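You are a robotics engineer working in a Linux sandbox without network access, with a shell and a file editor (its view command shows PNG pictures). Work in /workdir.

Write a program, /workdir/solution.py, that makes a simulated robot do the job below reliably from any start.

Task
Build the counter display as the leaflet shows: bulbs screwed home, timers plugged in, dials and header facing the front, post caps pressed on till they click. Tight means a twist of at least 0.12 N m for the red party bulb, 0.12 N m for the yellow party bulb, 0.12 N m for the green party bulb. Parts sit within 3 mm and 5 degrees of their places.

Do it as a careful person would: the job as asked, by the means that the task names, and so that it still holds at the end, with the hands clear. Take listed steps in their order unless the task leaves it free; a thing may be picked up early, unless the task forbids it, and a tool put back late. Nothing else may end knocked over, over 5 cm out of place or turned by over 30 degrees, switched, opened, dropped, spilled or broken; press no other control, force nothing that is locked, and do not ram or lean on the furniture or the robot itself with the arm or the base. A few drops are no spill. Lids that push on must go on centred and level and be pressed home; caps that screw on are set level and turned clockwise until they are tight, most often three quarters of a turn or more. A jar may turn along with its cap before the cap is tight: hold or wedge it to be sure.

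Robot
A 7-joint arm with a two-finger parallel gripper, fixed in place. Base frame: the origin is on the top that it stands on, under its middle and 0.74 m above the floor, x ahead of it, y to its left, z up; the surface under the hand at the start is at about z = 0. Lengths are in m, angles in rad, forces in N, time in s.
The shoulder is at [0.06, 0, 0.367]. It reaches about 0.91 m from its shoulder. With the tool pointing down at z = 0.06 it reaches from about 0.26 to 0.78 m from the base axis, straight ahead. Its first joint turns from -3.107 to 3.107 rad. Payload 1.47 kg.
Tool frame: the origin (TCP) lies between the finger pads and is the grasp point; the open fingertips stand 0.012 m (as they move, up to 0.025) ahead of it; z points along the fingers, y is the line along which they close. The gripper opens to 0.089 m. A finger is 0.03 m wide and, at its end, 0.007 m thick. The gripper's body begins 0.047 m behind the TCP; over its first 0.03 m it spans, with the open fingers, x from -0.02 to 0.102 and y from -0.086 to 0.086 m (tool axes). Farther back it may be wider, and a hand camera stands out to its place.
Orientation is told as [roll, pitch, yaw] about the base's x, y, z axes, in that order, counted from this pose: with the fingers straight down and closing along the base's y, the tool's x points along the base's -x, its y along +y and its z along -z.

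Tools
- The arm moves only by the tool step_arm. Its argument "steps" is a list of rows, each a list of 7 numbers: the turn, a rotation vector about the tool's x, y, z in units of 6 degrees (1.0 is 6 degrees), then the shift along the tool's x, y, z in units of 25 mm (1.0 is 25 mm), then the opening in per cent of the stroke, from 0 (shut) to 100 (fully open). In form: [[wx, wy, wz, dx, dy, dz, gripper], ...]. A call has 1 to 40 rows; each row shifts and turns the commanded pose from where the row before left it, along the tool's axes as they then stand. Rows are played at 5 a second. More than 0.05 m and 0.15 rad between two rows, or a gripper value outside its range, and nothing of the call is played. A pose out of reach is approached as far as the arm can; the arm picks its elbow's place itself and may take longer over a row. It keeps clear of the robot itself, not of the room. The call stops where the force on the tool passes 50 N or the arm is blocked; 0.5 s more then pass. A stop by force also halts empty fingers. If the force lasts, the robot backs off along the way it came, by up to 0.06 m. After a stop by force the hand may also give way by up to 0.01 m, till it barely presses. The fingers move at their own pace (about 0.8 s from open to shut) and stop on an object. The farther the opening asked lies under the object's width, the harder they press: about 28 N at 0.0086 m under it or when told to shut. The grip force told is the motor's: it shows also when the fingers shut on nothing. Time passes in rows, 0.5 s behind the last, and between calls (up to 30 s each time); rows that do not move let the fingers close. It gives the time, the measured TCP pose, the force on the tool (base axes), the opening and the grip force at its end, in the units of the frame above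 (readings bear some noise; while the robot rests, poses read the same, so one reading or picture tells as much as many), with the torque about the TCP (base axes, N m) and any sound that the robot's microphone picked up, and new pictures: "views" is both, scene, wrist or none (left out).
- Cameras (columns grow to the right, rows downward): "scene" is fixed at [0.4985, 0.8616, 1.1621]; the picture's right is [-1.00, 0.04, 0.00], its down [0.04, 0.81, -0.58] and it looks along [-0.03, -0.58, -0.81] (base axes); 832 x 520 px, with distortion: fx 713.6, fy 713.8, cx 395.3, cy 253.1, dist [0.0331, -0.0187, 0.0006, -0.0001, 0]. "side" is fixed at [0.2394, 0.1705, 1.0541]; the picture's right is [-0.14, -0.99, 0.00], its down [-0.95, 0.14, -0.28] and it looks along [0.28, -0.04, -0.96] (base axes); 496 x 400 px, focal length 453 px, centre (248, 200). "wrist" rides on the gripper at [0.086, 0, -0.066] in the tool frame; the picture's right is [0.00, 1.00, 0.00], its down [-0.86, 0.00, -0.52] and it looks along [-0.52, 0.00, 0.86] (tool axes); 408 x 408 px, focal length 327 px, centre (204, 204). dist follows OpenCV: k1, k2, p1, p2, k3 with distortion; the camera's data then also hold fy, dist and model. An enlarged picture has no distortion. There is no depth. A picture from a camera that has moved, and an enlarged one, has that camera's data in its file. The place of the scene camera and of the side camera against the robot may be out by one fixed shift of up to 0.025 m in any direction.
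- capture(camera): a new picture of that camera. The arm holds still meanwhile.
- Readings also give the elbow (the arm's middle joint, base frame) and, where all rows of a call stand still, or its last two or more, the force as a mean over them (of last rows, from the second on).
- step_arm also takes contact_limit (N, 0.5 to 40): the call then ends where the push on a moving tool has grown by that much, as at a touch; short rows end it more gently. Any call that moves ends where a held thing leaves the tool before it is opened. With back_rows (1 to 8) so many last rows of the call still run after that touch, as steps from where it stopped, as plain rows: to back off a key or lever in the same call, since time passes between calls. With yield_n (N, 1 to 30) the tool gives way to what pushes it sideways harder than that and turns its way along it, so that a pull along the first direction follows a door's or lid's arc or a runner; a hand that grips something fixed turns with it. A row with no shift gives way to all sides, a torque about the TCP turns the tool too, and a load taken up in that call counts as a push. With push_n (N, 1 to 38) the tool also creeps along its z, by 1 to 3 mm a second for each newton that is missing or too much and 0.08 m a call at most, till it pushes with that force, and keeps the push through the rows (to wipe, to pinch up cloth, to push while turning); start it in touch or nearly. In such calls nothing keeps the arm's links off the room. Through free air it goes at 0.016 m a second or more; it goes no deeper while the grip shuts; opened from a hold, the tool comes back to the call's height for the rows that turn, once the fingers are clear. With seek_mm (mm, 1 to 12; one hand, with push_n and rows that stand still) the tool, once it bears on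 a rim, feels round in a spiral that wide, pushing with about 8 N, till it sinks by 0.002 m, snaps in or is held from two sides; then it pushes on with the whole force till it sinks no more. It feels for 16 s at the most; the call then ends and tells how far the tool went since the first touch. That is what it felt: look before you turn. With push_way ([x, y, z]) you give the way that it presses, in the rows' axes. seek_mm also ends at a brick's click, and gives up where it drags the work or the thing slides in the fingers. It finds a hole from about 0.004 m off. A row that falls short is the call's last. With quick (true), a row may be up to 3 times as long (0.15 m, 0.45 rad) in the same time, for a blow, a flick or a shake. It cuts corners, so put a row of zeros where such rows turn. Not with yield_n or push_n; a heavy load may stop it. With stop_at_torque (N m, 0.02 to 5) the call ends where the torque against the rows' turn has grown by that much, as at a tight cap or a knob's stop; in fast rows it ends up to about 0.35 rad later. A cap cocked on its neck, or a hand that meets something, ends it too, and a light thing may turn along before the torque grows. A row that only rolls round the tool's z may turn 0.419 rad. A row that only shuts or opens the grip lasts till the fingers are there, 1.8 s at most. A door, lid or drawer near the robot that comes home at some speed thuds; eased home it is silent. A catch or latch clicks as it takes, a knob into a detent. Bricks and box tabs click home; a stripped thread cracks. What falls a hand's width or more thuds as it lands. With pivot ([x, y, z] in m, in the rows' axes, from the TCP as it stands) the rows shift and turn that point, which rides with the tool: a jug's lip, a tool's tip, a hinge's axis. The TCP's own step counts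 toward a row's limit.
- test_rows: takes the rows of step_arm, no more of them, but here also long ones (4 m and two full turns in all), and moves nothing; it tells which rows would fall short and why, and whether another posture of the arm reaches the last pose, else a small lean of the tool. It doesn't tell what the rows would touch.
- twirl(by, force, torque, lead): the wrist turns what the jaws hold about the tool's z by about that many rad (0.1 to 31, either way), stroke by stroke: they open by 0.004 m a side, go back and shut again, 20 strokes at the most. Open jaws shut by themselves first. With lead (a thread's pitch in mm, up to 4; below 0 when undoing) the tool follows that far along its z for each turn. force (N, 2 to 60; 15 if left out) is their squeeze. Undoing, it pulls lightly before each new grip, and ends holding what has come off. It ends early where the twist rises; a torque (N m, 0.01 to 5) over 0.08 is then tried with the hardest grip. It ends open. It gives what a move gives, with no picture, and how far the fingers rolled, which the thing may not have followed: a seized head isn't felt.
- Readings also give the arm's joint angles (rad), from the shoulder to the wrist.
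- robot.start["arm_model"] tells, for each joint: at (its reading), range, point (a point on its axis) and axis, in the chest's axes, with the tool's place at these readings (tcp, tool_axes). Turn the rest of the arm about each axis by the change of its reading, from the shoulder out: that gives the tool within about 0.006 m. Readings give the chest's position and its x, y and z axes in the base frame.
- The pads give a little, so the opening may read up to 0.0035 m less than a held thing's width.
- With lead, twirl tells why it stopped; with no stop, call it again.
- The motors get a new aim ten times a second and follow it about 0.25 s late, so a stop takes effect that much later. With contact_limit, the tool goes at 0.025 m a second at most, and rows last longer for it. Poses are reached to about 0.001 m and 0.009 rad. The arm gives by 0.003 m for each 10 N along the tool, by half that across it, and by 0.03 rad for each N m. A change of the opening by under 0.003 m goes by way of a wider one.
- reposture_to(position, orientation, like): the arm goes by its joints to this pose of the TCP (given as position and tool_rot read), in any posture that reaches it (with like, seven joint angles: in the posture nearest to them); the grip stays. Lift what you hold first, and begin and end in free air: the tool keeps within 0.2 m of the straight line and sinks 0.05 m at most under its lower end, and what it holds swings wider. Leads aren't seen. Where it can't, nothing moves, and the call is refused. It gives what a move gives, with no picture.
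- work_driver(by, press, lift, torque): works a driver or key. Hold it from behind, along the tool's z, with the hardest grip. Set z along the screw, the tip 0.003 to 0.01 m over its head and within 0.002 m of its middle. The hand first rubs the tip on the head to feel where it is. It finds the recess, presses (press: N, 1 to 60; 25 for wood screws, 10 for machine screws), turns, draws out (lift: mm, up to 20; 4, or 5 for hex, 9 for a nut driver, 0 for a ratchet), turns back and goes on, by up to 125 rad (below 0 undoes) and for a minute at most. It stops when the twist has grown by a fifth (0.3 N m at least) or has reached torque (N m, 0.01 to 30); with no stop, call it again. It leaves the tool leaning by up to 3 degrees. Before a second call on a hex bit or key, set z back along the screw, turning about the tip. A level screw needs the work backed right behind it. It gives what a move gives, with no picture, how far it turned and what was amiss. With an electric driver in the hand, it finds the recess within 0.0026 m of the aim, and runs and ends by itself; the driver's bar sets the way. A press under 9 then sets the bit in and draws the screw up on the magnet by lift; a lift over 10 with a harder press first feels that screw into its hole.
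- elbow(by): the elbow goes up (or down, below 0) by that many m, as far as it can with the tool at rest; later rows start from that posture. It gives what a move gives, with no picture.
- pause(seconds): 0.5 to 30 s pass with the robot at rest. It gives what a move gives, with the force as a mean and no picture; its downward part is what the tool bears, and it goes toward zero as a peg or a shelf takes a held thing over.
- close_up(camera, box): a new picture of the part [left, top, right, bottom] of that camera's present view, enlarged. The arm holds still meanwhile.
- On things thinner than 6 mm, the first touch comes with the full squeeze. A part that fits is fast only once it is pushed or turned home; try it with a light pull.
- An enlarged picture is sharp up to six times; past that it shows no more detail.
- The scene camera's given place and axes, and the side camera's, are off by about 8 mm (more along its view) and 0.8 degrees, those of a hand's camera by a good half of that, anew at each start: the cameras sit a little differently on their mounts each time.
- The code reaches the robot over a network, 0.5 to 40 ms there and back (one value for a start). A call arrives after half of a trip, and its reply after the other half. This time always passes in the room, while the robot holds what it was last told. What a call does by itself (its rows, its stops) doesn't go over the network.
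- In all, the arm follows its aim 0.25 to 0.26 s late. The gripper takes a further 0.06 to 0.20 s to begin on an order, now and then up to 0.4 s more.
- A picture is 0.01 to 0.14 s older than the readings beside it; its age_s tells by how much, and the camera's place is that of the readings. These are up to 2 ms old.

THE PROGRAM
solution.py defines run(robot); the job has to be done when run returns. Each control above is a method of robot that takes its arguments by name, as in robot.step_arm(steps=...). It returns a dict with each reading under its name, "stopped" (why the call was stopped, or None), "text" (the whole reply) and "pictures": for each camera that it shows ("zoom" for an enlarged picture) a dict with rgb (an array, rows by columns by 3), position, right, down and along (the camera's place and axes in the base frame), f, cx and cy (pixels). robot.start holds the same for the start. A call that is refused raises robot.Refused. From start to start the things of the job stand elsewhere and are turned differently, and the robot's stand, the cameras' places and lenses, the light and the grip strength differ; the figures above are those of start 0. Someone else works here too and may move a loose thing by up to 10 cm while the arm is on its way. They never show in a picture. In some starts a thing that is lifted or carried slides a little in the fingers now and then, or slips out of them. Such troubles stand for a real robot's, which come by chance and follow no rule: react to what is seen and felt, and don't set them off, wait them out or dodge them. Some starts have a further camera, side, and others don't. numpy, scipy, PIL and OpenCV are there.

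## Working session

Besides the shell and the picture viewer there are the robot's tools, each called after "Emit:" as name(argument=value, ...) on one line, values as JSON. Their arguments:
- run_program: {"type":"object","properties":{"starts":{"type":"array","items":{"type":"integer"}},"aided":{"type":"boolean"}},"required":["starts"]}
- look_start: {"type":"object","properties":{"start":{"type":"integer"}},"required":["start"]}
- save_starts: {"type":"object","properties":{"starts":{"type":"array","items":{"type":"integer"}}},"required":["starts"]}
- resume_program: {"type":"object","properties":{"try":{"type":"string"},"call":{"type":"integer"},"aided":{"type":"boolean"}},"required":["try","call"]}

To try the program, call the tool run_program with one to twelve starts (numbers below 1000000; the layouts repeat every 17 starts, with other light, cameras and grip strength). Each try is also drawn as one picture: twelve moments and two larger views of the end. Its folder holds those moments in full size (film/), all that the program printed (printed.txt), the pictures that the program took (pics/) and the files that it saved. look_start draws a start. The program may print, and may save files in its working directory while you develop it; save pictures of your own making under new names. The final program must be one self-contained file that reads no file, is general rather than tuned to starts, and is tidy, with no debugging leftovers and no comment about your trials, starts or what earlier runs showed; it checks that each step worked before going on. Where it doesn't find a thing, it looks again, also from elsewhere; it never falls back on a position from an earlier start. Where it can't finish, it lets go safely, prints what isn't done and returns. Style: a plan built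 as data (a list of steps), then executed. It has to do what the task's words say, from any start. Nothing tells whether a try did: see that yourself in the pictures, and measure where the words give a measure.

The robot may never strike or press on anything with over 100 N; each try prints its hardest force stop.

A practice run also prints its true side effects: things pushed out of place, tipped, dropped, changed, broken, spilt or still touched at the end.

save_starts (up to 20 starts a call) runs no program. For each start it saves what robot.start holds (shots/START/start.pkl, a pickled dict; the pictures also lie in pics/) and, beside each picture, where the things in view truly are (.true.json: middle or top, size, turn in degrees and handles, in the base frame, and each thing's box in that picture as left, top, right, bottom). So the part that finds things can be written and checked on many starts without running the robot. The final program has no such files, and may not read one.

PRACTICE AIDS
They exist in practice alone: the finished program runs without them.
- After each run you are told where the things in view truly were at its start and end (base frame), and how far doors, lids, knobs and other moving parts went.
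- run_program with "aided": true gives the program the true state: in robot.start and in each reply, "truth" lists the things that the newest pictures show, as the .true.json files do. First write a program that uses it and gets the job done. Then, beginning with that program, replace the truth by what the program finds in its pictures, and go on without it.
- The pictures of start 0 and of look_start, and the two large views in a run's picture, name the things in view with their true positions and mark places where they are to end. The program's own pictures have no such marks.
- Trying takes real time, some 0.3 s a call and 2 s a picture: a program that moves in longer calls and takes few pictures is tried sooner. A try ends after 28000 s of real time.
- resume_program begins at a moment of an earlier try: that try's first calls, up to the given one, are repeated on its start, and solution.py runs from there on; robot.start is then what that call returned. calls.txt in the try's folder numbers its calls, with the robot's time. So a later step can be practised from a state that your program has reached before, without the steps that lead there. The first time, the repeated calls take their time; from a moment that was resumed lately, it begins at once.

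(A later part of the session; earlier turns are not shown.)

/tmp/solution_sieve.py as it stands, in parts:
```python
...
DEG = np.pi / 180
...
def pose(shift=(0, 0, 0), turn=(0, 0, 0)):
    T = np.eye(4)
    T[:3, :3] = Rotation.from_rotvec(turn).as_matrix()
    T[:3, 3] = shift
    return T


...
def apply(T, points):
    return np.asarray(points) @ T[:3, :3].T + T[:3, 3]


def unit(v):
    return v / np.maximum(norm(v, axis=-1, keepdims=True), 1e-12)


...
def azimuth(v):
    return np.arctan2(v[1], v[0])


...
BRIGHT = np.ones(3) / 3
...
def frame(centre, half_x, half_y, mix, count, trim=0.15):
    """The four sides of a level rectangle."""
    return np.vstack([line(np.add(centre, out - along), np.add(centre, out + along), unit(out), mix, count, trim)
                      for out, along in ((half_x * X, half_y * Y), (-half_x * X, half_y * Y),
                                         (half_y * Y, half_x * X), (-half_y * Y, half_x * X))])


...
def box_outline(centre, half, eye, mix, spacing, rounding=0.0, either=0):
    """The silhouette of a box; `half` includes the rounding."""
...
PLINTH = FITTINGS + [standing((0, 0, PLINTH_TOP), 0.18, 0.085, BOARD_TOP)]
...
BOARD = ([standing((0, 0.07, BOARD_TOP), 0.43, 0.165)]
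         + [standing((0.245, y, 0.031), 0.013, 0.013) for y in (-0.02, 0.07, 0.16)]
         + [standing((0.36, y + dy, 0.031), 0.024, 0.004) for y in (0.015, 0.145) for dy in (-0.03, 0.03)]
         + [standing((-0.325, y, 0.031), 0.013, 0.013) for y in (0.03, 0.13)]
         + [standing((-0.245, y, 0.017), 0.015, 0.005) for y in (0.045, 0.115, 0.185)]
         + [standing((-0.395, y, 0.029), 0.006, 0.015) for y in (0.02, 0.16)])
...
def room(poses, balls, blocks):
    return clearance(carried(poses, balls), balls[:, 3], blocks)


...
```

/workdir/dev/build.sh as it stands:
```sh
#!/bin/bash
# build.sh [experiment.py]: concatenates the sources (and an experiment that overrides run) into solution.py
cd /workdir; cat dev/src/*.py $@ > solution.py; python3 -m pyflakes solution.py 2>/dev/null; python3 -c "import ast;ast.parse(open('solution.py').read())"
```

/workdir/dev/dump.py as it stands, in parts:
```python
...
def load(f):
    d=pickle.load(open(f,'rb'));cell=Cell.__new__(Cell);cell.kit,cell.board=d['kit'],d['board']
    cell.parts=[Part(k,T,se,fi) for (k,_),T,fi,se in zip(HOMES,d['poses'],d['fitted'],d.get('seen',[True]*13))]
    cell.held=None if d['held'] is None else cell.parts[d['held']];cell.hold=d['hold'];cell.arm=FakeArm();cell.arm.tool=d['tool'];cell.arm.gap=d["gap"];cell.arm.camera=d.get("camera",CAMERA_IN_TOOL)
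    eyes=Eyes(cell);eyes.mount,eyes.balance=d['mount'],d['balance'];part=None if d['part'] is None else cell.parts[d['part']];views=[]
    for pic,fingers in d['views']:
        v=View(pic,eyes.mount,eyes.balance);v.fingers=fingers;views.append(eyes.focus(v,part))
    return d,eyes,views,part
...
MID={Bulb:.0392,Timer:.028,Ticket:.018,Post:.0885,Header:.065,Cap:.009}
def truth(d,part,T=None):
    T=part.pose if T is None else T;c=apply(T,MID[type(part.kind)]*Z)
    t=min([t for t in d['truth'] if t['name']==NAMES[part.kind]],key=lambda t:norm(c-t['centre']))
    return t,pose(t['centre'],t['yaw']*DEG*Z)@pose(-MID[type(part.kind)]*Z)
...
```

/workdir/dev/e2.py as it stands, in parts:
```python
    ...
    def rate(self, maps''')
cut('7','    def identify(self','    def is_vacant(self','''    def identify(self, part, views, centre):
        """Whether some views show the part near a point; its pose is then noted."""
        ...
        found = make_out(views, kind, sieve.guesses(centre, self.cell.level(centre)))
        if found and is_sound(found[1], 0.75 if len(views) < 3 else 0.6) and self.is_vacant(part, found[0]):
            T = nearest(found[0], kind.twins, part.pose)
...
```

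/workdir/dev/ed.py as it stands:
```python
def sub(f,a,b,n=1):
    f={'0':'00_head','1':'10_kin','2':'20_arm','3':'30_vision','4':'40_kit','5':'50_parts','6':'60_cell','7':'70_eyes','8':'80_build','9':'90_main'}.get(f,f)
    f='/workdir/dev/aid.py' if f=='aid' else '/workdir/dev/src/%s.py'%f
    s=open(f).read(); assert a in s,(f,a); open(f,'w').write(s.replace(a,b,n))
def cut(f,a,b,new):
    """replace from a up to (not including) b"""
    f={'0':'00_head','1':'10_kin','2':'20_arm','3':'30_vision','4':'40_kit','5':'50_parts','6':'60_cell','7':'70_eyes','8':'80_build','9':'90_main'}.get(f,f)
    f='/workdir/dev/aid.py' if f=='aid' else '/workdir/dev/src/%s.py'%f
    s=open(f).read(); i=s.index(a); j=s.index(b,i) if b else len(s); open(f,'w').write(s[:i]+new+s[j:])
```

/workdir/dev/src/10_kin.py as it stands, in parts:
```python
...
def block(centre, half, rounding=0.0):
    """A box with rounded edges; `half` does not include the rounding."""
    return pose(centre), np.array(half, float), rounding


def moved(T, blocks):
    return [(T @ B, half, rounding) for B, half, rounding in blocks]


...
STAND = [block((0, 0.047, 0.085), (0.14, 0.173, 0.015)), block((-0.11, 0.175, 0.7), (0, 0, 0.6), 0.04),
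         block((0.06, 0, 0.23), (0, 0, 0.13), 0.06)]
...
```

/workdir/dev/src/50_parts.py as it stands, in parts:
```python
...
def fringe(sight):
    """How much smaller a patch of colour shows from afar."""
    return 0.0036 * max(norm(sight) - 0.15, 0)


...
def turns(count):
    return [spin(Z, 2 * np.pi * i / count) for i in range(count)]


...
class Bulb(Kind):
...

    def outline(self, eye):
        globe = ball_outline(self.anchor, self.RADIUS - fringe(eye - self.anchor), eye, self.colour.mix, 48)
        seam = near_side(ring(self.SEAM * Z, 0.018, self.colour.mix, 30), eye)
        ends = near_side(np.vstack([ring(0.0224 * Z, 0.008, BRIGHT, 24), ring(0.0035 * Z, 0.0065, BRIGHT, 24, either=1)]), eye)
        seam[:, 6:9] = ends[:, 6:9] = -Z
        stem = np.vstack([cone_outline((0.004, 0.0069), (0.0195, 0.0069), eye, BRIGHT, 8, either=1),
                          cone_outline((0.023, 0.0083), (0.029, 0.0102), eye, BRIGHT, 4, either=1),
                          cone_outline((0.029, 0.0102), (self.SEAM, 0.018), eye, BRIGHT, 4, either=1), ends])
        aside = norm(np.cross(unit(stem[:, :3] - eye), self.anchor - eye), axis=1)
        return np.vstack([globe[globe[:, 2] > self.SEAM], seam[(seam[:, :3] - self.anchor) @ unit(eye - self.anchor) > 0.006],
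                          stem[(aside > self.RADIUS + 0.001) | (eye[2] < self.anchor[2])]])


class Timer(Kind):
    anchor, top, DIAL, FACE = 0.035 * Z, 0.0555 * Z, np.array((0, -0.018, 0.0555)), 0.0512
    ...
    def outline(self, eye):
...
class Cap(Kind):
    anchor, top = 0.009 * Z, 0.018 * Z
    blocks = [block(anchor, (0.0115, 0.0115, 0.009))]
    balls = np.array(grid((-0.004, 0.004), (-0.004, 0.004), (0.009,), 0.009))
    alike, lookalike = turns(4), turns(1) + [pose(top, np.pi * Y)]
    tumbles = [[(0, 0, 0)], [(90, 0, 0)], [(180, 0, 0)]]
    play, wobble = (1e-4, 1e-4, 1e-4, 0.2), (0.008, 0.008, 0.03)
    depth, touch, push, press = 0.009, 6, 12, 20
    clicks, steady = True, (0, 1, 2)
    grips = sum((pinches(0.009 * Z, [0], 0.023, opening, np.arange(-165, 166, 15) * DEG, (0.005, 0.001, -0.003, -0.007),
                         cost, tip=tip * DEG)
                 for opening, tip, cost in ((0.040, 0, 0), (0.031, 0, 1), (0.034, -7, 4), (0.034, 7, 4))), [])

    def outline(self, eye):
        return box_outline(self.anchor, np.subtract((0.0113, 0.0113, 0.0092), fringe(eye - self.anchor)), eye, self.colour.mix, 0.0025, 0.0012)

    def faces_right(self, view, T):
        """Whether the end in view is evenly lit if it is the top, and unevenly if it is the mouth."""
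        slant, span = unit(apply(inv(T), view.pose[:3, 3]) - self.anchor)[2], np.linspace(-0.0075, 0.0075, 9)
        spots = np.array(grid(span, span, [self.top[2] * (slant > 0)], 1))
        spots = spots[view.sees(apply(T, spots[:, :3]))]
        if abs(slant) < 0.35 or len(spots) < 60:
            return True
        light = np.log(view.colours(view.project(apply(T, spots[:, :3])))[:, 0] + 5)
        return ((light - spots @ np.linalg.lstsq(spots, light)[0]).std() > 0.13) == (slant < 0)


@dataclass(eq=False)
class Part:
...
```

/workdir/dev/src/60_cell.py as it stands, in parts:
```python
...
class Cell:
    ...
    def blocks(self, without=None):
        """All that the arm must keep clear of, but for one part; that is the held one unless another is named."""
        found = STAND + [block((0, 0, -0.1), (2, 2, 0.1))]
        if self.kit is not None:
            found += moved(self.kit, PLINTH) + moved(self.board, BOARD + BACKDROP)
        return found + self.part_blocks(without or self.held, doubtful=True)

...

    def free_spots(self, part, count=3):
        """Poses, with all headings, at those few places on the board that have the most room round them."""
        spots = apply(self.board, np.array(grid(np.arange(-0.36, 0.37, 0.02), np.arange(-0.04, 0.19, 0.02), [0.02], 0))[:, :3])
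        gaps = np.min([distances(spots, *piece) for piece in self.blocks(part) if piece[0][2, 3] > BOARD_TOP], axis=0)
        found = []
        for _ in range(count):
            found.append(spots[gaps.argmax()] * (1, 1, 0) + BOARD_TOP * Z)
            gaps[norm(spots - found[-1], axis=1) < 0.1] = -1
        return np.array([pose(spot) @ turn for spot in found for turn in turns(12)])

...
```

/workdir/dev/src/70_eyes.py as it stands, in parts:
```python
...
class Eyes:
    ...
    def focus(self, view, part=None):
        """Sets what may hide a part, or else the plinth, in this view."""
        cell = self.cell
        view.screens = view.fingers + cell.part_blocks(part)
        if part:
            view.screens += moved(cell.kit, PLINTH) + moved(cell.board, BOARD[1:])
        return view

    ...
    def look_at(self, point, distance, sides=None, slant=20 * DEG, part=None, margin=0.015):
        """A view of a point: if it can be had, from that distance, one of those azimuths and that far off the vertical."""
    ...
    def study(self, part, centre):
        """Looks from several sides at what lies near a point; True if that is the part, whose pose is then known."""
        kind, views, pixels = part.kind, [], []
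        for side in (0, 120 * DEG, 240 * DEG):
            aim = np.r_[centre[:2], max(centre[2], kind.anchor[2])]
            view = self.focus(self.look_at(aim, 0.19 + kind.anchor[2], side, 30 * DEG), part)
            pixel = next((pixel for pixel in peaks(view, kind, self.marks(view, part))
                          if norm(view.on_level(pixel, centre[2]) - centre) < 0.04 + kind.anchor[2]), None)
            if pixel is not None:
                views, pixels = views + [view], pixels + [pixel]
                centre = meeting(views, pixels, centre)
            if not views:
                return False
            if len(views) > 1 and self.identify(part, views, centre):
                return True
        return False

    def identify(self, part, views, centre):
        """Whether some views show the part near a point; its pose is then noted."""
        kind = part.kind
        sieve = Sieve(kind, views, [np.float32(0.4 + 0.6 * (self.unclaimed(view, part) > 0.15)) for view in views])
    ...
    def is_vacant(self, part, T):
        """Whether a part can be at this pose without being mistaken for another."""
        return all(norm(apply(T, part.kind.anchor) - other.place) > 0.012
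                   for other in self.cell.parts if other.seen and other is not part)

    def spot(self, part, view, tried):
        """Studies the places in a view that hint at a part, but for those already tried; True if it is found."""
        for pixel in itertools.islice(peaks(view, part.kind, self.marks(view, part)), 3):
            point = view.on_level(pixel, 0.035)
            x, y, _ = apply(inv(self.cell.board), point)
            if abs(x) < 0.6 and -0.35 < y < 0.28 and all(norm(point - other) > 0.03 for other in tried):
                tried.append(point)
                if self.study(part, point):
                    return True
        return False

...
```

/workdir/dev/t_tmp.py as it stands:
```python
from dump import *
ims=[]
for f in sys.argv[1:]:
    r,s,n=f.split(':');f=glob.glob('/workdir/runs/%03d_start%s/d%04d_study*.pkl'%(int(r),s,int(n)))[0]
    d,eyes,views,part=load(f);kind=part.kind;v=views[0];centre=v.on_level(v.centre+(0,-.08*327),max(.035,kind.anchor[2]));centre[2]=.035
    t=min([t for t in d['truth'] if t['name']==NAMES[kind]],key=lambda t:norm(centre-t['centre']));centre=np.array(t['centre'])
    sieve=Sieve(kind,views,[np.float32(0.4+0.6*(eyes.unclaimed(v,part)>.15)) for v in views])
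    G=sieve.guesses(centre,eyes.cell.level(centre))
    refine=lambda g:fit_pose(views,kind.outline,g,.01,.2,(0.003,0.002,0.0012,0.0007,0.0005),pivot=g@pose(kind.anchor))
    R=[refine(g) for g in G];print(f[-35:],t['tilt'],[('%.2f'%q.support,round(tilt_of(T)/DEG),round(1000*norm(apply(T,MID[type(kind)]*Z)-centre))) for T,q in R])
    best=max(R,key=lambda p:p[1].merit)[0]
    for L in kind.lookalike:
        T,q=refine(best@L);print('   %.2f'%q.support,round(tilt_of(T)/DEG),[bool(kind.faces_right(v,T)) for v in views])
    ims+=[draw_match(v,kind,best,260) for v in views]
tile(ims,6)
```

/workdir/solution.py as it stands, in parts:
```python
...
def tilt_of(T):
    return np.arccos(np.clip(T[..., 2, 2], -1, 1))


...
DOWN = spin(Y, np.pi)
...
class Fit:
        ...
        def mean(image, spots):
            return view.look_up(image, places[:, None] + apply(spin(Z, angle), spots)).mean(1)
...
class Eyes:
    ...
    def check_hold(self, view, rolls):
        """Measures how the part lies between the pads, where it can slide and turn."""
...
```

View /tmp/m.png

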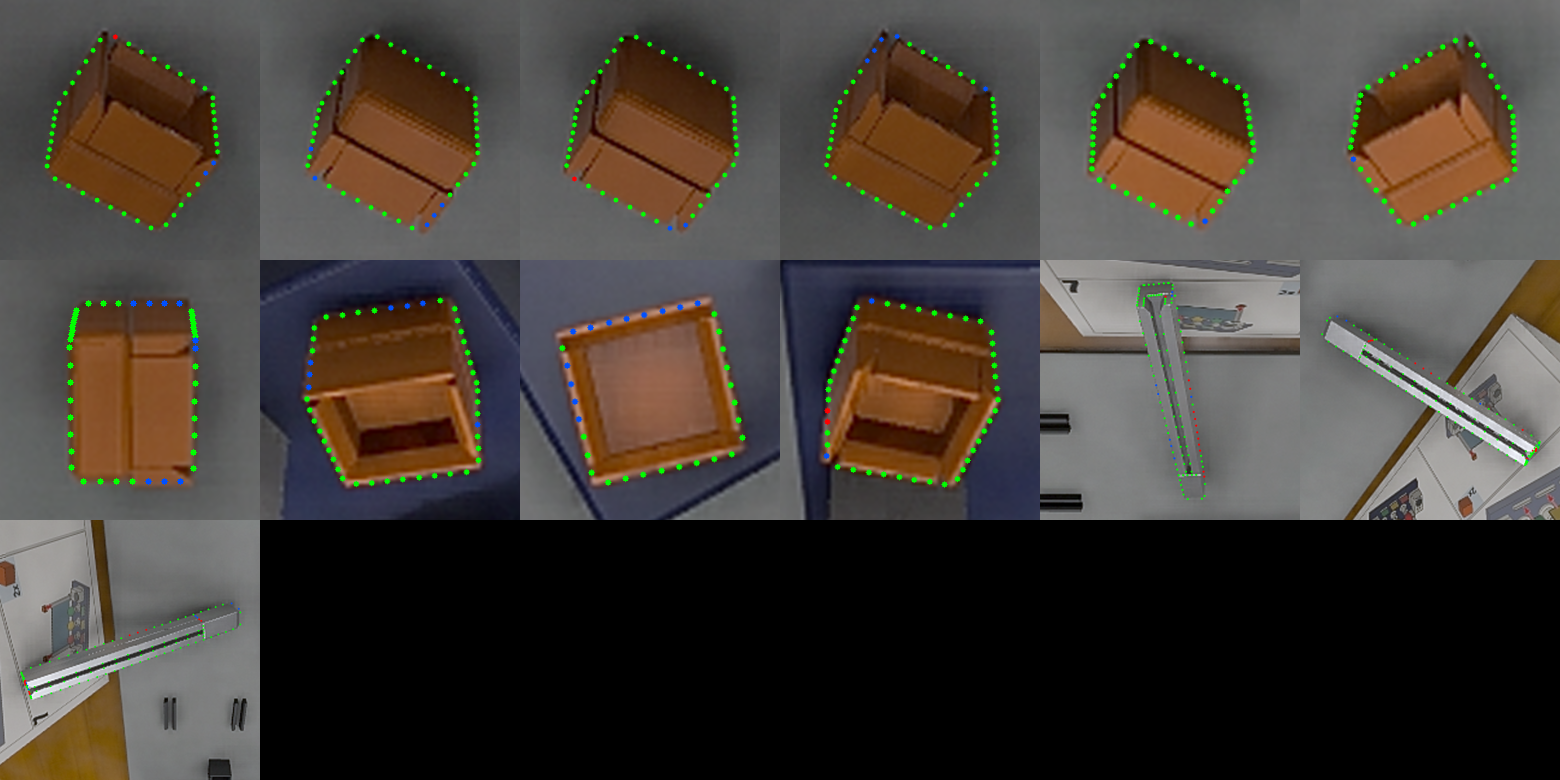

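```bash
cd /workdir/dev && cat > e3.py <<'E'
from ed import *
cut('5','''    def outline(self, eye):
        return box_outline(self.anchor, np.subtract''','@dataclass(eq=False)','''    def outline(self, eye):
        half = np.subtract((0.0113, 0.0113, 0.0092), fringe(eye - self.anchor))
        shape = box_outline(self.anchor, half, eye, self.colour.mix, 0.0025, 0.0012)
        if eye[2] > -0.05:
            return shape
        inside = np.vstack([frame(z * Z, 0.0083, 0.0083, BRIGHT, 6) for z in (0.003, 0.009)])
        inside[:, 12] = 1
        for z, opening in ((0, 0.0100), (0.003, 0.0084)):
            passing = inside[:, :2] + (eye[:2] - inside[:, :2]) * (inside[:, 2:3] - z) / (inside[:, 2:3] - eye[2])
            inside = inside[np.abs(passing).max(1) < opening]
        return np.vstack([shape, inside])


''')
sub('5','''    alike, lookalike = turns(4), turns(1) + [pose(top, np.pi * Y)]
''','''    alike = turns(4)
    lookalike = doubts = turns(1) + [pose(top, np.pi * Y)]
''')
E
PYTHONPATH=. python e3.py && cd .. && bash dev/build.sh && cd dev && sed -i "s/print('   %.2f'%q.support,round(tilt_of(T)\/DEG),.*/print('   %.2f merit %.0f'%(q.support,q.merit),round(tilt_of(T)\/DEG),end='')/; s/;print(f\[-35:\].*/;print('\\\\n',f[-35:],t['tilt'],end='')/; s/ims+=\[draw_match(v,kind,best,260) for v in views\]/best=make_out(views,kind,G)[0];ims+=[draw_match(v,kind,best,200) for v in views[:2]]/; s/tile(ims,6)/tile(ims,8)/" t_tmp.py && python t_tmp.py 22:6:211 22:6:124 22:6:490 22:14:194 22:14:216 31:64:526 31:64:624 31:64:706 31:64:720 31:64:778 31:66:522 31:66:29
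```

```text
 r/runs/022_start6/d0211_study12.pkl 90   0.86 merit 83 90   0.87 merit 82 89
 r/runs/022_start6/d0124_study12.pkl 90   0.82 merit 58 90   0.68 merit 50 90
 r/runs/022_start6/d0490_study11.pkl 180   0.97 merit 86 2   0.90 merit 132 179
 /runs/022_start14/d0194_study12.pkl 180   0.91 merit 77 1   0.85 merit 116 177
 /runs/022_start14/d0216_study12.pkl 90   0.86 merit 67 90   0.79 merit 59 90
 /runs/031_start64/d0526_study12.pkl 90   0.89 merit 73 89   0.82 merit 69 91
 /runs/031_start64/d0624_study12.pkl 180   0.86 merit 63 5   0.81 merit 95 176
 /runs/031_start64/d0706_study12.pkl 90   0.87 merit 112 90   0.86 merit 111 90
 /runs/031_start64/d0720_study12.pkl 90   0.86 merit 68 90   0.85 merit 76 90
 /runs/031_start64/d0778_study12.pkl 180   0.74 merit 126 179   0.74 merit 75 3
 /runs/031_start66/d0522_study11.pkl 90   0.96 merit 84 90   0.84 merit 81 89
 /runs/031_start66/d0029_study12.pkl 0   0.87 merit 70 3   0.56 merit 49 174
```

View /tmp/m.png

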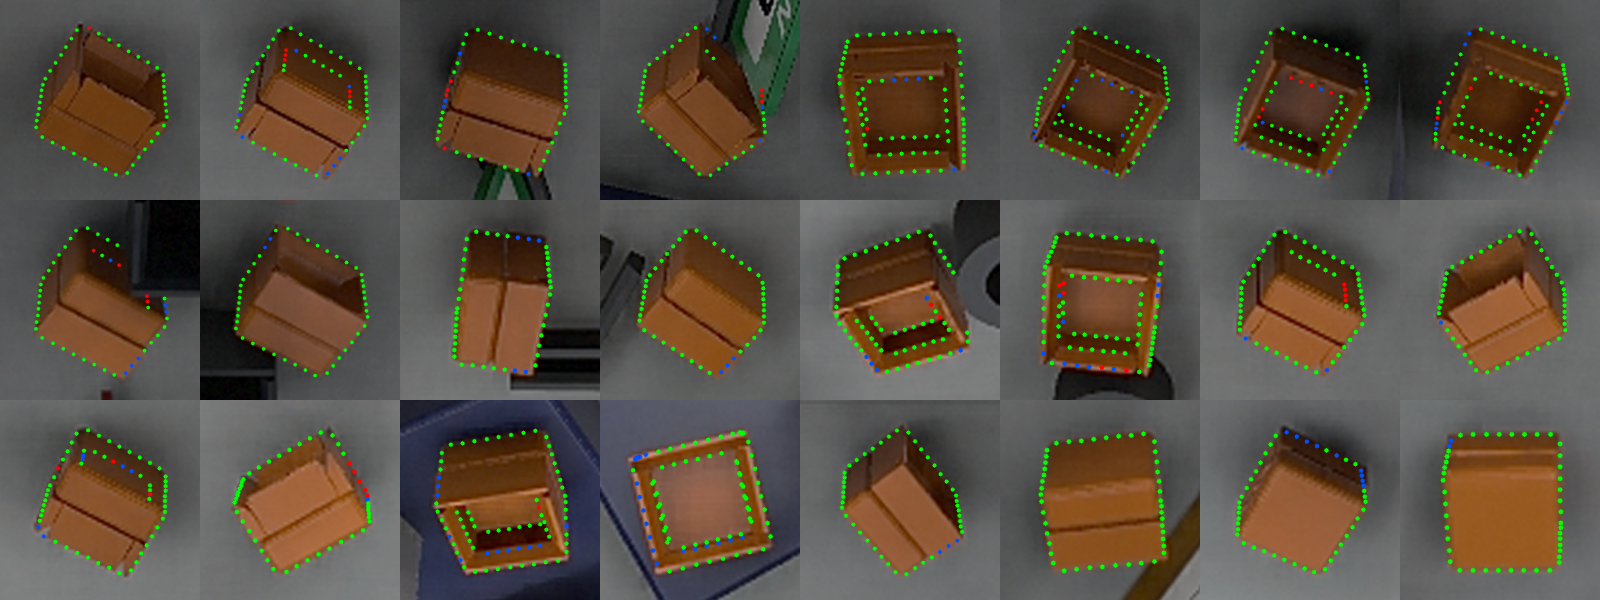

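```bash
cd /workdir/dev && cat > e4.py <<'E'
from ed import *
sub('5','        if eye[2] > -0.05:\n','        if unit(eye - self.anchor)[2] > -0.6:\n')
sub('7','''            if len(views) > 1 and self.identify(part, views, centre):
                return True
''','''            if len(views) > 1 and self.identify(part, views, centre):
                if isinstance(kind, Cap) and abs(part.pose[2, 2]) < 0.6:
                    ends = azimuth(part.pose[:, 2]) + np.array((0, np.pi))
                    views.append(self.focus(self.look_at(part.place, 0.16, ends, 50 * DEG, part), part))
                    self.identify(part, views, part.place)
                return True
''')
sub('7','''        """Looks from several sides at what lies near a point; True if that is the part, whose pose is then known."""
''','''        """Looks from several sides at what lies near a point; True if that is the part, whose pose is then known.

        A cap that lies on its side gets a further look, at one end, to tell its mouth from its top.
        """
''')
cut('7','    def is_vacant(self','    def spot(self','''    def is_possible(self, part, T):
        """Whether a part can be at this pose: near the board, not sunk into anything, and not in another's place."""
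        cell, place, balls = self.cell, apply(T, part.kind.anchor), part.kind.balls
        solids = [TABLE] + moved(cell.kit, PLINTH[-1:]) + moved(cell.board, BOARD[:1])
        return (cell.is_near_board(place) and room(T[None], balls, solids)[0] > -min(0.007, balls[:, 3].min() - 0.0001)
                and all(norm(place - other.place) > 0.012 for other in cell.parts if other.seen and other is not part))

''')
sub('7','self.is_vacant(part, found[0])','self.is_possible(part, found[0])')
sub('7','0.75 if len(views) < 3 else 0.6)','0.78 if len(views) < 3 else 0.62)')
sub('7','''            x, y, _ = apply(inv(self.cell.board), point)
            if abs(x) < 0.6 and -0.35 < y < 0.28 and all''','''            if self.cell.is_near_board(point) and all''')
sub('6','found = STAND + [block((0, 0, -0.1), (2, 2, 0.1))]','found = STAND + [TABLE]')
sub('6','    def free_spots(self','''    def is_near_board(self, point):
        x, y, _ = apply(inv(self.board), point)
        return abs(x) < 0.5 and -0.35 < y < 0.28

    def free_spots(self''')
E
PYTHONPATH=. python e4.py; cat src/10_kin.py | sed -n 1,75p; cat src/20_arm.py
```

```text
# ---------------------------------------------------------------- the robot's body and what it must keep clear of

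STROKE = 0.089
CAMERA_IN_TOOL = pose((0.0863, 0, -0.0668)) @ spin(Y, -31.12 * DEG) @ spin(Z, np.pi / 2)


def tip_reach(gap):
    """How far the fingertips stand ahead of the tool's origin at this opening."""
    return np.sqrt(0.055 ** 2 - (gap / 2 - 0.009) ** 2) - 0.030


def grid(xs, ys, zs, radius):
    return [(*centre, radius) for centre in itertools.product(xs, ys, zs)]


def finger_balls(gap):
    """The pads, the ribs on their backs, the two pivots and the knuckle of either finger."""
    tip, half = tip_reach(gap), gap / 2
    knuckle = np.arcsin((half - 0.009) / 0.055) + 27 * DEG
    parts = (((-0.012, -0.004, 0.004, 0.012), half + 0.004, tip - np.arange(0.004, 0.04, 0.007), 0.004),
             ((-0.003, 0.003), half + 0.0105, tip - np.arange(0.012, 0.04, 0.007), 0.0035),
             ((-0.007, 0.007), half + 0.011, [tip - 0.046], 0.009),
             ((-0.004, 0.004), half + 0.025, [tip - 0.061], 0.011),
             ((-0.002, 0.002), 0.035 + 0.048 * np.sin(knuckle), [0.048 * np.cos(knuckle) - 0.091], 0.009),
             ((0,), 0.035 + 0.03 * np.sin(knuckle + 0.1), [0.03 * np.cos(knuckle + 0.1) - 0.091], 0.011))
    return np.array([ball for xs, out, zs, radius in parts for ball in grid(xs, (-out, out), zs, radius)])


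PALM_BALLS = np.array(
    grid((-0.011, 0.011), np.linspace(-0.042, 0.042, 6), (-0.057,), 0.010)
    + grid((0,), (-0.03, 0, 0.03), (-0.075,), 0.025)
    + grid((0,), (-0.025, 0, 0.025), (-0.095, -0.122), 0.033)
    + grid((-0.040,), (-0.008, 0.008), (-0.085, -0.105), 0.019)
    + [(0.093, 0, -0.079, 0.022), (0.072, 0, -0.102, 0.010), (0.056, 0, -0.114, 0.010), (0, -0.05, -0.15, 0.014),
       (0, 0, -0.160, 0.045), (0, 0, -0.200, 0.047), (0, 0, -0.247, 0.055)])


def hand_balls(gap):
    """The hand as balls (x, y, z, radius) in the tool frame."""
    return np.vstack([finger_balls(gap), PALM_BALLS])


def finger_blocks(gap):
    """The fingers as they hide things from the hand camera."""
    tip = tip_reach(gap)
    return [block((0, side * (gap / 2 + out), tip - back), half) for side in (-1, 1) for out, back, half in (
        (0.004, 0.020, (0.0165, 0.0045, 0.021)), (0.012, 0.040, (0.012, 0.009, 0.017)),
        (0.030, 0.070, (0.018, 0.026, 0.020)))]


def block(centre, half, rounding=0.0):
    """A box with rounded edges; `half` does not include the rounding."""
    return pose(centre), np.array(half, float), rounding


def moved(T, blocks):
    return [(T @ B, half, rounding) for B, half, rounding in blocks]


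def distances(points, B, half, rounding):
    """How far points are outside a block."""
    x, y, z = np.moveaxis(np.abs((points - B[:3, 3]) @ B[:3, :3]) - half, -1, 0)
    outside = np.sqrt(np.maximum(x, 0) ** 2 + np.maximum(y, 0) ** 2 + np.maximum(z, 0) ** 2)
    return outside + np.minimum(np.maximum(np.maximum(x, y), z), 0) - rounding


def clearance(centres, radii, blocks):
    """The least gap to the blocks for each of n sets of balls (n, k, 3)."""
    least = np.ones(len(centres))
    if len(centres):
        middles = centres.mean(0)
        spans = norm(centres - middles, axis=2).max(0) + radii
        bounds = [(distances(middles, *piece) - spans, piece) for piece in blocks]
        for bound, piece in sorted(bounds, key=lambda pair: pair[0].min()):
            near = bound < least.max()
# ---------------------------------------------------------------- moving the arm

NO_LOAD = np.zeros((0, 4))


class Arm:
    """Drives the robot and keeps its latest readings."""

    def __init__(self, robot):
        self.robot = robot
        self.chain = Chain(robot.start)
        self.opening = STROKE
        self.load = NO_LOAD
        self.width = 0.0
        self.clicked = False
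        self.camera, self.sightings = CAMERA_IN_TOOL, 0
        self.note(robot.start)

    def note(self, reply):
        turn = Rotation.from_euler('xyz', reply['tool_rot']).as_rotvec()
        self.tool = self.reading = pose(reply['position'], turn) @ DOWN
        self.q = np.array(reply['joint angles'])
        self.gap = reply['finger_gap']
        self.force = np.array(reply.get('mean force', reply['force']))
        self.twist = reply['ft_torque'][2]
        self.stopped = reply['stopped']
        self.clicked |= any(sound in str(reply.get('heard')) for sound in ('snap', 'click'))
        if self.width and (self.gap < 0.55 * self.width or 'left the tool' in str(self.stopped)):
            raise Lost('the part has left the fingers')

    def balls(self):
        return np.vstack([hand_balls(max(self.gap, self.opening)), self.load])

    def rows(self, goals, pace=0.04, turn=0.13):
        """Rows that lead from the present pose through the goals, with at most `pace` and `turn` a row."""
        rows, here = [], self.tool
        for goal in goals:
            distance, angle = apart(here, goal)
            count, start = max(1, int(np.ceil(max(distance / pace, angle / turn)))), here
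            for i in range(count):
                there = between(start, goal, (i + 1) / count)
                step, here = inv(here) @ there, there
                rows.append([*(turn_of(step) / (6 * DEG)).tolist(), *(step[:3, 3] / 0.025).tolist(), self.per_cent()])
        return rows

    def per_cent(self):
        return float(np.clip(100 * self.opening / STROKE, 0, 100))

    def still(self, count=1):
        return [[0, 0, 0, 0, 0, 0, self.per_cent()]] * count

    def roll(self, angle, pace):
        """Rows that turn the hand about its own axis."""
        count = int(np.ceil(abs(angle) / pace))
        return [[0, 0, angle / count / (6 * DEG), 0, 0, 0, self.per_cent()]] * count

    def play(self, rows, **options):
        """Plays rows; True if they ran to their end."""
        for first in range(0, len(rows), 40):
            self.note(self.robot.step_arm(steps=rows[first:first + 40], **options))
            if self.stopped:
                return False
        return True

    def move(self, *goals, pace=0.04, turn=0.13, **options):
        return self.play(self.rows(goals, pace, turn), **options)

    def glide(self, *goals, pace=0.03):
        """A move through free air."""
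        if not self.move(*goals, pace=pace):
            raise Trouble(f'the arm was stopped on its way: {self.stopped}')

    def can_reach(self, goal):
        text = self.robot.test_rows(steps=self.rows([goal], 4, 4))['text']
        return 'every row is in reach' in text or 'another posture of the arm reaches' in text

    def set_opening(self, opening):
        self.opening, self.width = opening, 0.0
        self.play(self.still())

    def picture(self, box=None):
        """A picture of the hand camera.

        The camera's place on the hand is averaged over all pictures; with it, each gives the tool's pose more exactly
        than the readings do.
        """
        if box is not None:
            return self.robot.close_up(camera='wrist', box=box)['pictures']['zoom']
        picture = self.robot.capture(camera='wrist')['pictures']['wrist']
        self.sightings += 1
        self.camera = between(self.camera, inv(self.reading) @ camera_pose(picture), 1 / self.sightings)
        self.tool = camera_pose(picture) @ inv(self.camera)
        return picture

    def reposture(self, q):
        """Goes to a posture by the joints; False if the robot refuses to."""
        goal = self.chain.forward(q[None])[0][0]
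        orientation = Rotation.from_matrix((goal @ DOWN)[:3, :3]).as_euler('xyz')
        try:
            self.note(self.robot.reposture_to(position=goal[:3, 3].tolist(), orientation=orientation.tolist(),
                                              like=q.tolist()))
        except self.robot.Refused:
            return False
        if self.stopped:
            raise Trouble(f'the arm was stopped on its way: {self.stopped}')
        return True


def camera_pose(picture):
    axes = np.array([picture['right'], picture['down'], picture['along']]).T
    return pose(picture['position'], Rotation.from_matrix(axes).as_rotvec())
```

```bash
cd /workdir/dev && cat > e5.py <<'E'
from ed import *
sub('7','room(T[None], balls, solids)[0] > -min(0.007, balls[:, 3].min() - 0.0001)','room(T[None], balls, solids)[0] > -0.007')
s=open('/workdir/dev/src/10_kin.py').read();i=s.index('STAND = ');print(s[i-200:i+300])
sub('1','STAND = ','TABLE = block((0, 0, -0.1), (2, 2, 0.1))\nSTAND = ')
E
PYTHONPATH=. python e5.py; sed -i 's/cell.arm.camera=d.get("camera",CAMERA_IN_TOOL)/cell.arm.camera=inv(d["tool"])@camera_pose(d["views"][-1][0])/' dump.py; cd .. && bash dev/build.sh && cd dev && export OMP_NUM_THREADS=1 OPENBLAS_NUM_THREADS=1; N=12 python t_reg.py hold cap '0[23][0-9]'; cat t_show2.py
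```

```text
east, (distances(centres[:, near], *piece) - radii[near]).min(1))
    return least


def carried(poses, balls):
    return balls[:, :3] @ poses[:, :3, :3].transpose(0, 2, 1) + poses[:, None, :3, 3]


STAND = [block((0, 0.047, 0.085), (0.14, 0.173, 0.015)), block((-0.11, 0.175, 0.7), (0, 0, 0.6), 0.04),
         block((0.06, 0, 0.23), (0, 0, 0.13), 0.06)]


class Chain:
    """Kinematics of the arm, for many postures at a time."""

    def __init__(self, start):
        model, chest = start['arm_
## cap 129 fails 0 mean [-0.04  0.21  1.46] xy50/90 [1.46 2.66] z50/90 [1.14 5.09] tilt50/90 [ 16.82 166.17] sup5/25/50 [0.49 0.64 0.76]
   022:14:0262_hold12 True [-2.6  0.6  1.1] dtilt -179.0/179 sup 0.92 n 72 
   022:14:0255_hold12 True [-2.2  0.9  0.5] dtilt -178.9/179 sup 0.97 n 35 
   022:6:0541_hold11 True [-0.6  0.1  1.3] dtilt -178.9/179 sup 0.95 n 18 
   022:6:0547_hold11 True [-1.3 -0.4  0.3] dtilt -178.8/179 sup 0.70 n 38 
   022:6:0576_hold11 True [-1.3 -1.  -0.1] dtilt -177.7/179 sup 0.79 n 44 
   022:14:0248_hold12 True [-1.8  0.4  1.1] dtilt -176.3/178 sup 0.92 n 72 
   022:6:0504_hold11 True [2.6 4.  6.5] dtilt -160.1/178 sup 0.54 n 35 
   022:6:0553_hold11 True [-0.1  1.6  3.2] dtilt -168.8/179 sup 0.96 n 50 
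   022:6:0620_hold11 True [-1.2 -0.4 -0. ] dtilt -169.3/170 sup 0.79 n 45 
   022:6:0519_hold11 True [-0.7 -0.7 -0.8] dtilt -169.2/171 sup 0.79 n 54 
   022:6:0507_hold11 True [-1.1 -0.5 -1. ] dtilt -168.6/171 sup 0.76 n 52 
   022:14:0326_hold12 True [-1.6  0.6  0.4] dtilt -168.1/174 sup 0.84 n 38 
from dump import *
ims=[]
for a in sys.argv[1:]:
    r,s,n=a.split(':')
    f=sorted(glob.glob('/workdir/runs/%03d_start%s/d%04d_hold*.pkl'%(int(r),s,int(n))))[0];d,eyes,vs,part=load(f)
    T=d['tool']@d['hold'];print(a,'hold',1000*d['hold'][:3,3],turn_of(d['hold']@DOWN)/DEG,err(d,part,T))
    ims.append(draw_match(vs[0],part.kind,T,300));ims.append(cv2.resize(draw(vs[-1],[(part.kind.outline,T)]),(300,300)))
tile(ims,4)
```

```bash
cd /workdir/dev && cat > t_cap.py <<'E'
from dump import *
import os
from multiprocessing import Pool
import solution as S
LAST={}
_fit=S.fit
def fit_(*a,**k):
    LAST['fit']=r=_fit(*a,**k);return r
S.fit=fit_
def one(f):
    d,eyes,views,part=load(f);kind=part.kind;mid=MID[type(kind)]*Z;T0=d['tool']@d['hold'];t,G=truth(d,part,T0)
    if t['tilt']>45 or norm(apply(T0,mid)-t['centre'])>.03: return None
    eyes.view=lambda box=None:views[-1]
    eyes.check_hold(views[0],kind.SLIGHT if isinstance(kind,Bulb) else (0,));T=d['tool']@eyes.cell.hold
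    e=lambda T:np.r_[1000*(apply(T,mid)-t['centre']),tilt_of(T)/DEG-t['tilt']]
    return f.split('/')[-2][1:3]+':'+f.split('start')[-1].replace('/d0',':').split('_')[0],e(T0),e(T),t['tilt'],round(tilt_of(d['tool']@DOWN)/DEG),1000*d['hold'][2,3],LAST['fit'].support,LAST['fit'].count
IDX={'bulb':(0,1,2),'timer':(3,4),'ticket':(5,6,7),'post':(8,9),'header':(10,),'cap':(11,12)}
for k in sys.argv[1].split(','):
    fs=[f for i in IDX[k] for f in sorted(glob.glob('/workdir/runs/0*_start*/d*_hold%d.pkl'%i)) if int(f.split('/')[-2][:3])>=int(os.environ.get('FROM',23))]
    with Pool(2) as p: R=[r for r in p.map(one,fs) if r]
    for i,name in ((1,'prior'),(2,'post')):
        E=np.array([r[i] for r in R]);print(k,len(R),name,'mean',E.mean(0),'xy50/90/max',np.percentile(norm(E[:,:2],axis=1),(50,90,100)),'z',np.percentile(abs(E[:,2]),(50,90,100)),'tilt',np.percentile(abs(E[:,3]),(50,90,100)))
    for r in sorted(R,key=lambda r:-(norm(r[2][:3])+abs(r[2][3])/3))[:int(os.environ.get('N',8))]: print('  ',r[0],r[1].round(1),'->',r[2].round(1),'tilt %d lean %d z %.0f sup %.2f n %d'%r[3:])
E
export OMP_NUM_THREADS=1 OPENBLAS_NUM_THREADS=1; N=14 python t_cap.py cap; python t_show2.py 31:66:491 31:64:744 31:64:486 31:64:552 30:51:$(ls ../runs/030_start51/d*hold11.pkl | head -1 | sed 's/.*d0\([0-9]*\)_.*/\1/') 31:52:$(ls ../runs/031_start52/d*hold11.pkl | head -1 | sed 's/.*d0\([0-9]*\)_.*/\1/') >/dev/null
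```

```text
cap 53 prior mean [-0.15 -0.08 -0.66 -2.83] xy50/90/max [0.92 2.18 9.55] z [0.64 2.01 7.76] tilt [ 0.78 12.34 16.82]
cap 53 post mean [-0.16  0.23 -0.36  0.02] xy50/90/max [1.12 2.33 9.87] z [0.71 1.84 6.99] tilt [ 1.58 10.79 34.49]
   31:66:491 [ 0.6  0.6 -0.2 -1.6] -> [ 0.5  0.4  6.3 34.5] tilt 2 lean 0 z 33 sup 0.60 n 24
   31:66:494 [ -9.5   0.2  -7.8 -12.9] -> [ -9.8   1.1  -7.  -10.6] tilt 13 lean 13 z 37 sup 0.65 n 33
   23:23:453 [-0.2 -0.8 -0.6 -0.6] -> [-6.8  6.2 -1.6 10.8] tilt 1 lean 0 z 33 sup 0.67 n 39
   31:64:744 [ 0.9  1.1 -0.4 -0.8] -> [ 1.2  3.  -4.   9.4] tilt 1 lean 60 z 28 sup 0.95 n 78
   31:65:568 [ -0.6   2.2   1.  -16.7] -> [ -0.6   2.2   1.  -16.7] tilt 17 lean 15 z 29 sup 0.83 n 20
   31:64:747 [  1.1   1.8  -4.7 -10.6] -> [  1.4   1.7  -3.9 -10.3] tilt 11 lean 50 z 33 sup 0.91 n 75
   31:65:575 [ -0.3   2.    1.3 -15.8] -> [ -0.3   2.    1.3 -15.8] tilt 16 lean 15 z 29 sup 0.75 n 18
   31:65:582 [ -0.4   1.6   1.  -15.7] -> [ -0.4   1.6   1.  -15.7] tilt 16 lean 15 z 29 sup 0.79 n 19
   31:65:604 [ -0.2   0.5   1.3 -16.8] -> [ -0.2   0.5   1.3 -16.8] tilt 17 lean 15 z 29 sup 0.94 n 17
   31:64:552 [ 0.1 -0.  -0.4  0.3] -> [ 3.2 -0.2 -0.5  2.3] tilt 0 lean 60 z 34 sup 0.91 n 67
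   31:63:506 [-0.1  1.3 -0.5 -0.7] -> [-0.3  2.   1.   4.5] tilt 1 lean 0 z 33 sup 0.80 n 35
   26:34:444 [-1.5 -0.6 -5.6 -0.9] -> [-0.6 -0.5 -1.9  4.7] tilt 1 lean 0 z 38 sup 0.46 n 32
   23:19:634 [-0.  -0.7  0.7 -5.5] -> [-0.2 -1.3  1.3 -4.7] tilt 6 lean 5 z 31 sup 0.82 n 50
   26:48:602 [ 2.2  0.6 -1.   0.1] -> [2.  0.6 1.2 2.6] tilt 0 lean 15 z 37 sup 1.00 n 31ls: cannot access '../runs/030_start51/d*hold11.pkl': No such file or directory
Traceback (most recent call last):
  File "/workdir/dev/t_show2.py", line 5, in <module>
    f=sorted(glob.glob('/workdir/runs/%03d_start%s/d%04d_hold*.pkl'%(int(r),s,int(n))))[0];d,eyes,vs,part=load(f)
                                                                              ~~~^^^
ValueError: invalid literal for int() with base 10: ''
```

View /tmp/m.png

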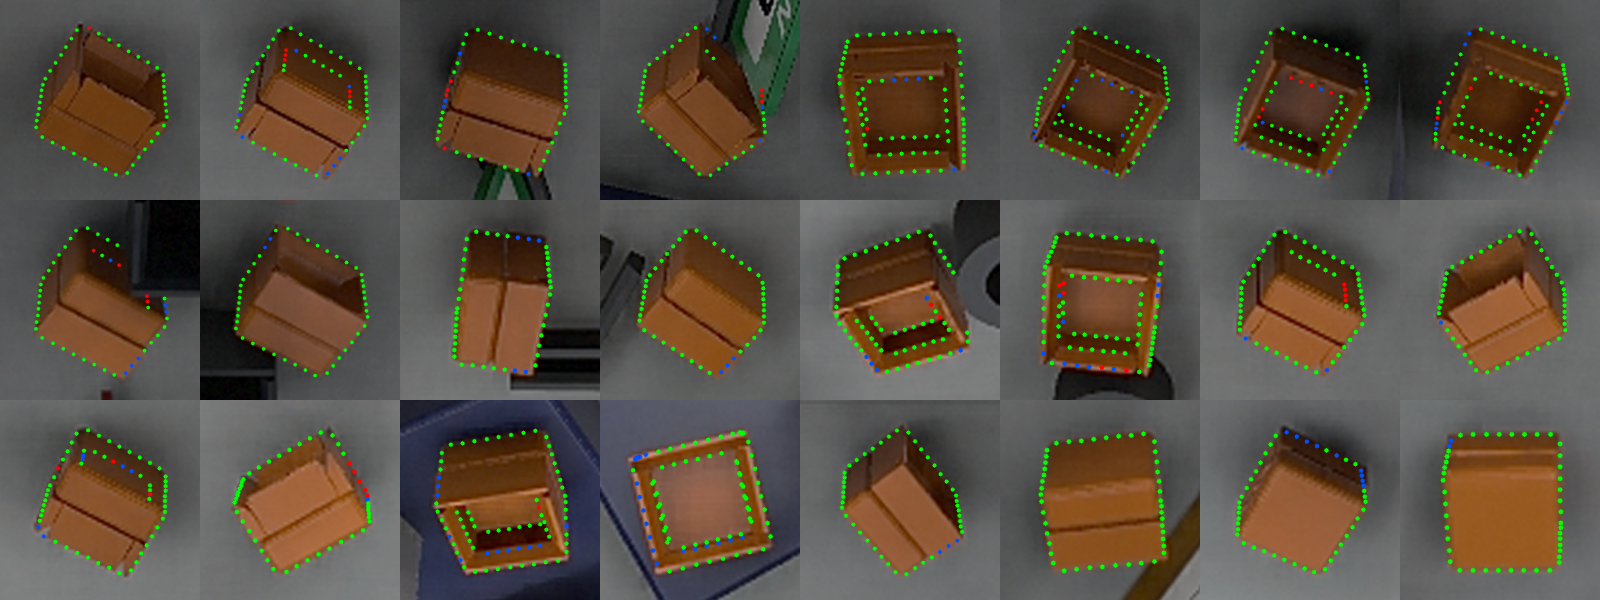

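```bash
cd /workdir/dev && python t_show2.py 31:66:491 23:23:453 31:64:744 31:64:552 31:65:568 31:65:604 31:63:506 26:34:444; cd ..; LIM=100000 python dev/brief.py 31:65 | sed -n '/left cap/,$p' | cut -c1-170 | head -50
```

```text
31:66:491 hold [ 0.77  0.   32.99] [  0.   0. 180.] err(own) [-0.62  0.58 -0.18] turn [-0.16 -0.43 90.02] tilt/2
23:23:453 hold [-0.16  0.   32.66] [  0.   0. 180.] err(own) [ 0.76  0.41 -0.62] turn [ 0.2   0.44 89.81] tilt/1
31:64:744 hold [-8.36  0.   28.07] [-90.    -0.   155.88] err(own) [-0.88 -1.08 -0.41] turn [  0.08  -0.23 -90.08] tilt/1
31:64:552 hold [ 8.55  0.   33.79] [ 90.     0.   155.88] err(own) [ 0.08 -0.02 -0.42] turn [ 0.28 -0.08 -0.13] tilt/0
31:65:568 hold [ 3.45  0.   28.87] [ 23.49   0.   178.46] err(own) [ 0.57 -2.2   1.  ] turn [ -0.18   0.22 -89.88] tilt/17
31:65:604 hold [ 3.04  0.   29.38] [ 23.49   0.   178.46] err(own) [ 0.18 -0.48  1.27] turn [ -0.19  -0.05 -90.2 ] tilt/17
31:63:506 hold [-0.14  0.   33.1 ] [  0.   0. 180.] err(own) [-1.33 -0.08 -0.51] turn [  -0.42   -0.11 -179.65] tilt/1
26:34:444 hold [-2.92  0.   37.63] [  0.   0. 180.] err(own) [ 1.51 -0.62 -5.55] turn [  -0.23   -0.05 -179.79] tilt/1
== press on the left cap call 557 t=1081
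 spot 562 post cap True err [-0.3 -1.7 2.3] yaw 0 tilt 16.1/0 sup 0.96 n 44
 hold 568 foot shift [0. 0. 0.] turn [ 0. -0. -0.] err [-2.2 -0.6 1. ] yaw 0 tilt 0.3/17 sup 0.83 n 20
 touch 570 foot [-120.7 67.2 216. ] goal [-120. 66. 205.] F [0.9 0. 1.6]
 touch 571 foot [-121.1 67.1 216. ] goal [-120. 66. 205.] F [-0.8 0.2 1.6]
 hold 575 foot shift [0. 0. 0.] turn [ 0. -0. -0.] err [-2. -0.3 1.3] yaw -1 tilt 0.2/16 sup 0.75 n 18
 touch 577 foot [-121.2 66.6 216.1] goal [-120. 65.3 205. ] F [0.9 0.1 0.9]
 touch 578 foot [-120.9 67. 216. ] goal [-120. 65.3 205. ] F [0.3 0.1 1.7]
 hold 582 foot shift [0. 0. 0.] turn [ 0. -0. -0.] err [-1.6 -0.4 1. ] yaw 0 tilt 0.3/16 sup 0.79 n 19
 touch 584 foot [-120.5 67.4 216. ] goal [-120. 66.7 205. ] F [-0.1 -0.5 1.8]
 touch 585 foot [-121.5 67.2 215.9] goal [-120. 66.7 205. ] F [-0.5 -0.1 1.4]
 touch 591 foot [-317.7 -27.3 11.3] goal [-318.1 -27.4 1.6] F [0.8 0.2 1.3]
press on the left cap: it does not find its seat
 touch 606 foot [-121.4 67.1 215.8] goal [-120. 66. 205.] F [-1.2 0.9 1. ]
 touch 607 foot [-120.6 67.3 215.7] goal [-120. 66. 205.] F [-0.9 0.1 1.8]
 ~stopped 608 stopped in row 2: it sank and bears again, or is held from two sides
 sunk 609 6.0 of 9.0
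 ~moved 610 t=1225 post cap [-124. 70. 214.] -> [-119. 66. 213.] yaw -180.0 179.0 tilt 0 tcp [-129. 68. 235.]
== press on the right cap call 619 t=1240
 hold 631 foot shift [ 0.9 0.1 -2. ] turn [-0. 2.9 0. ] err [0.6 1.7 1. ] yaw 0 tilt 2.9/0 sup 1.00 n 29
```

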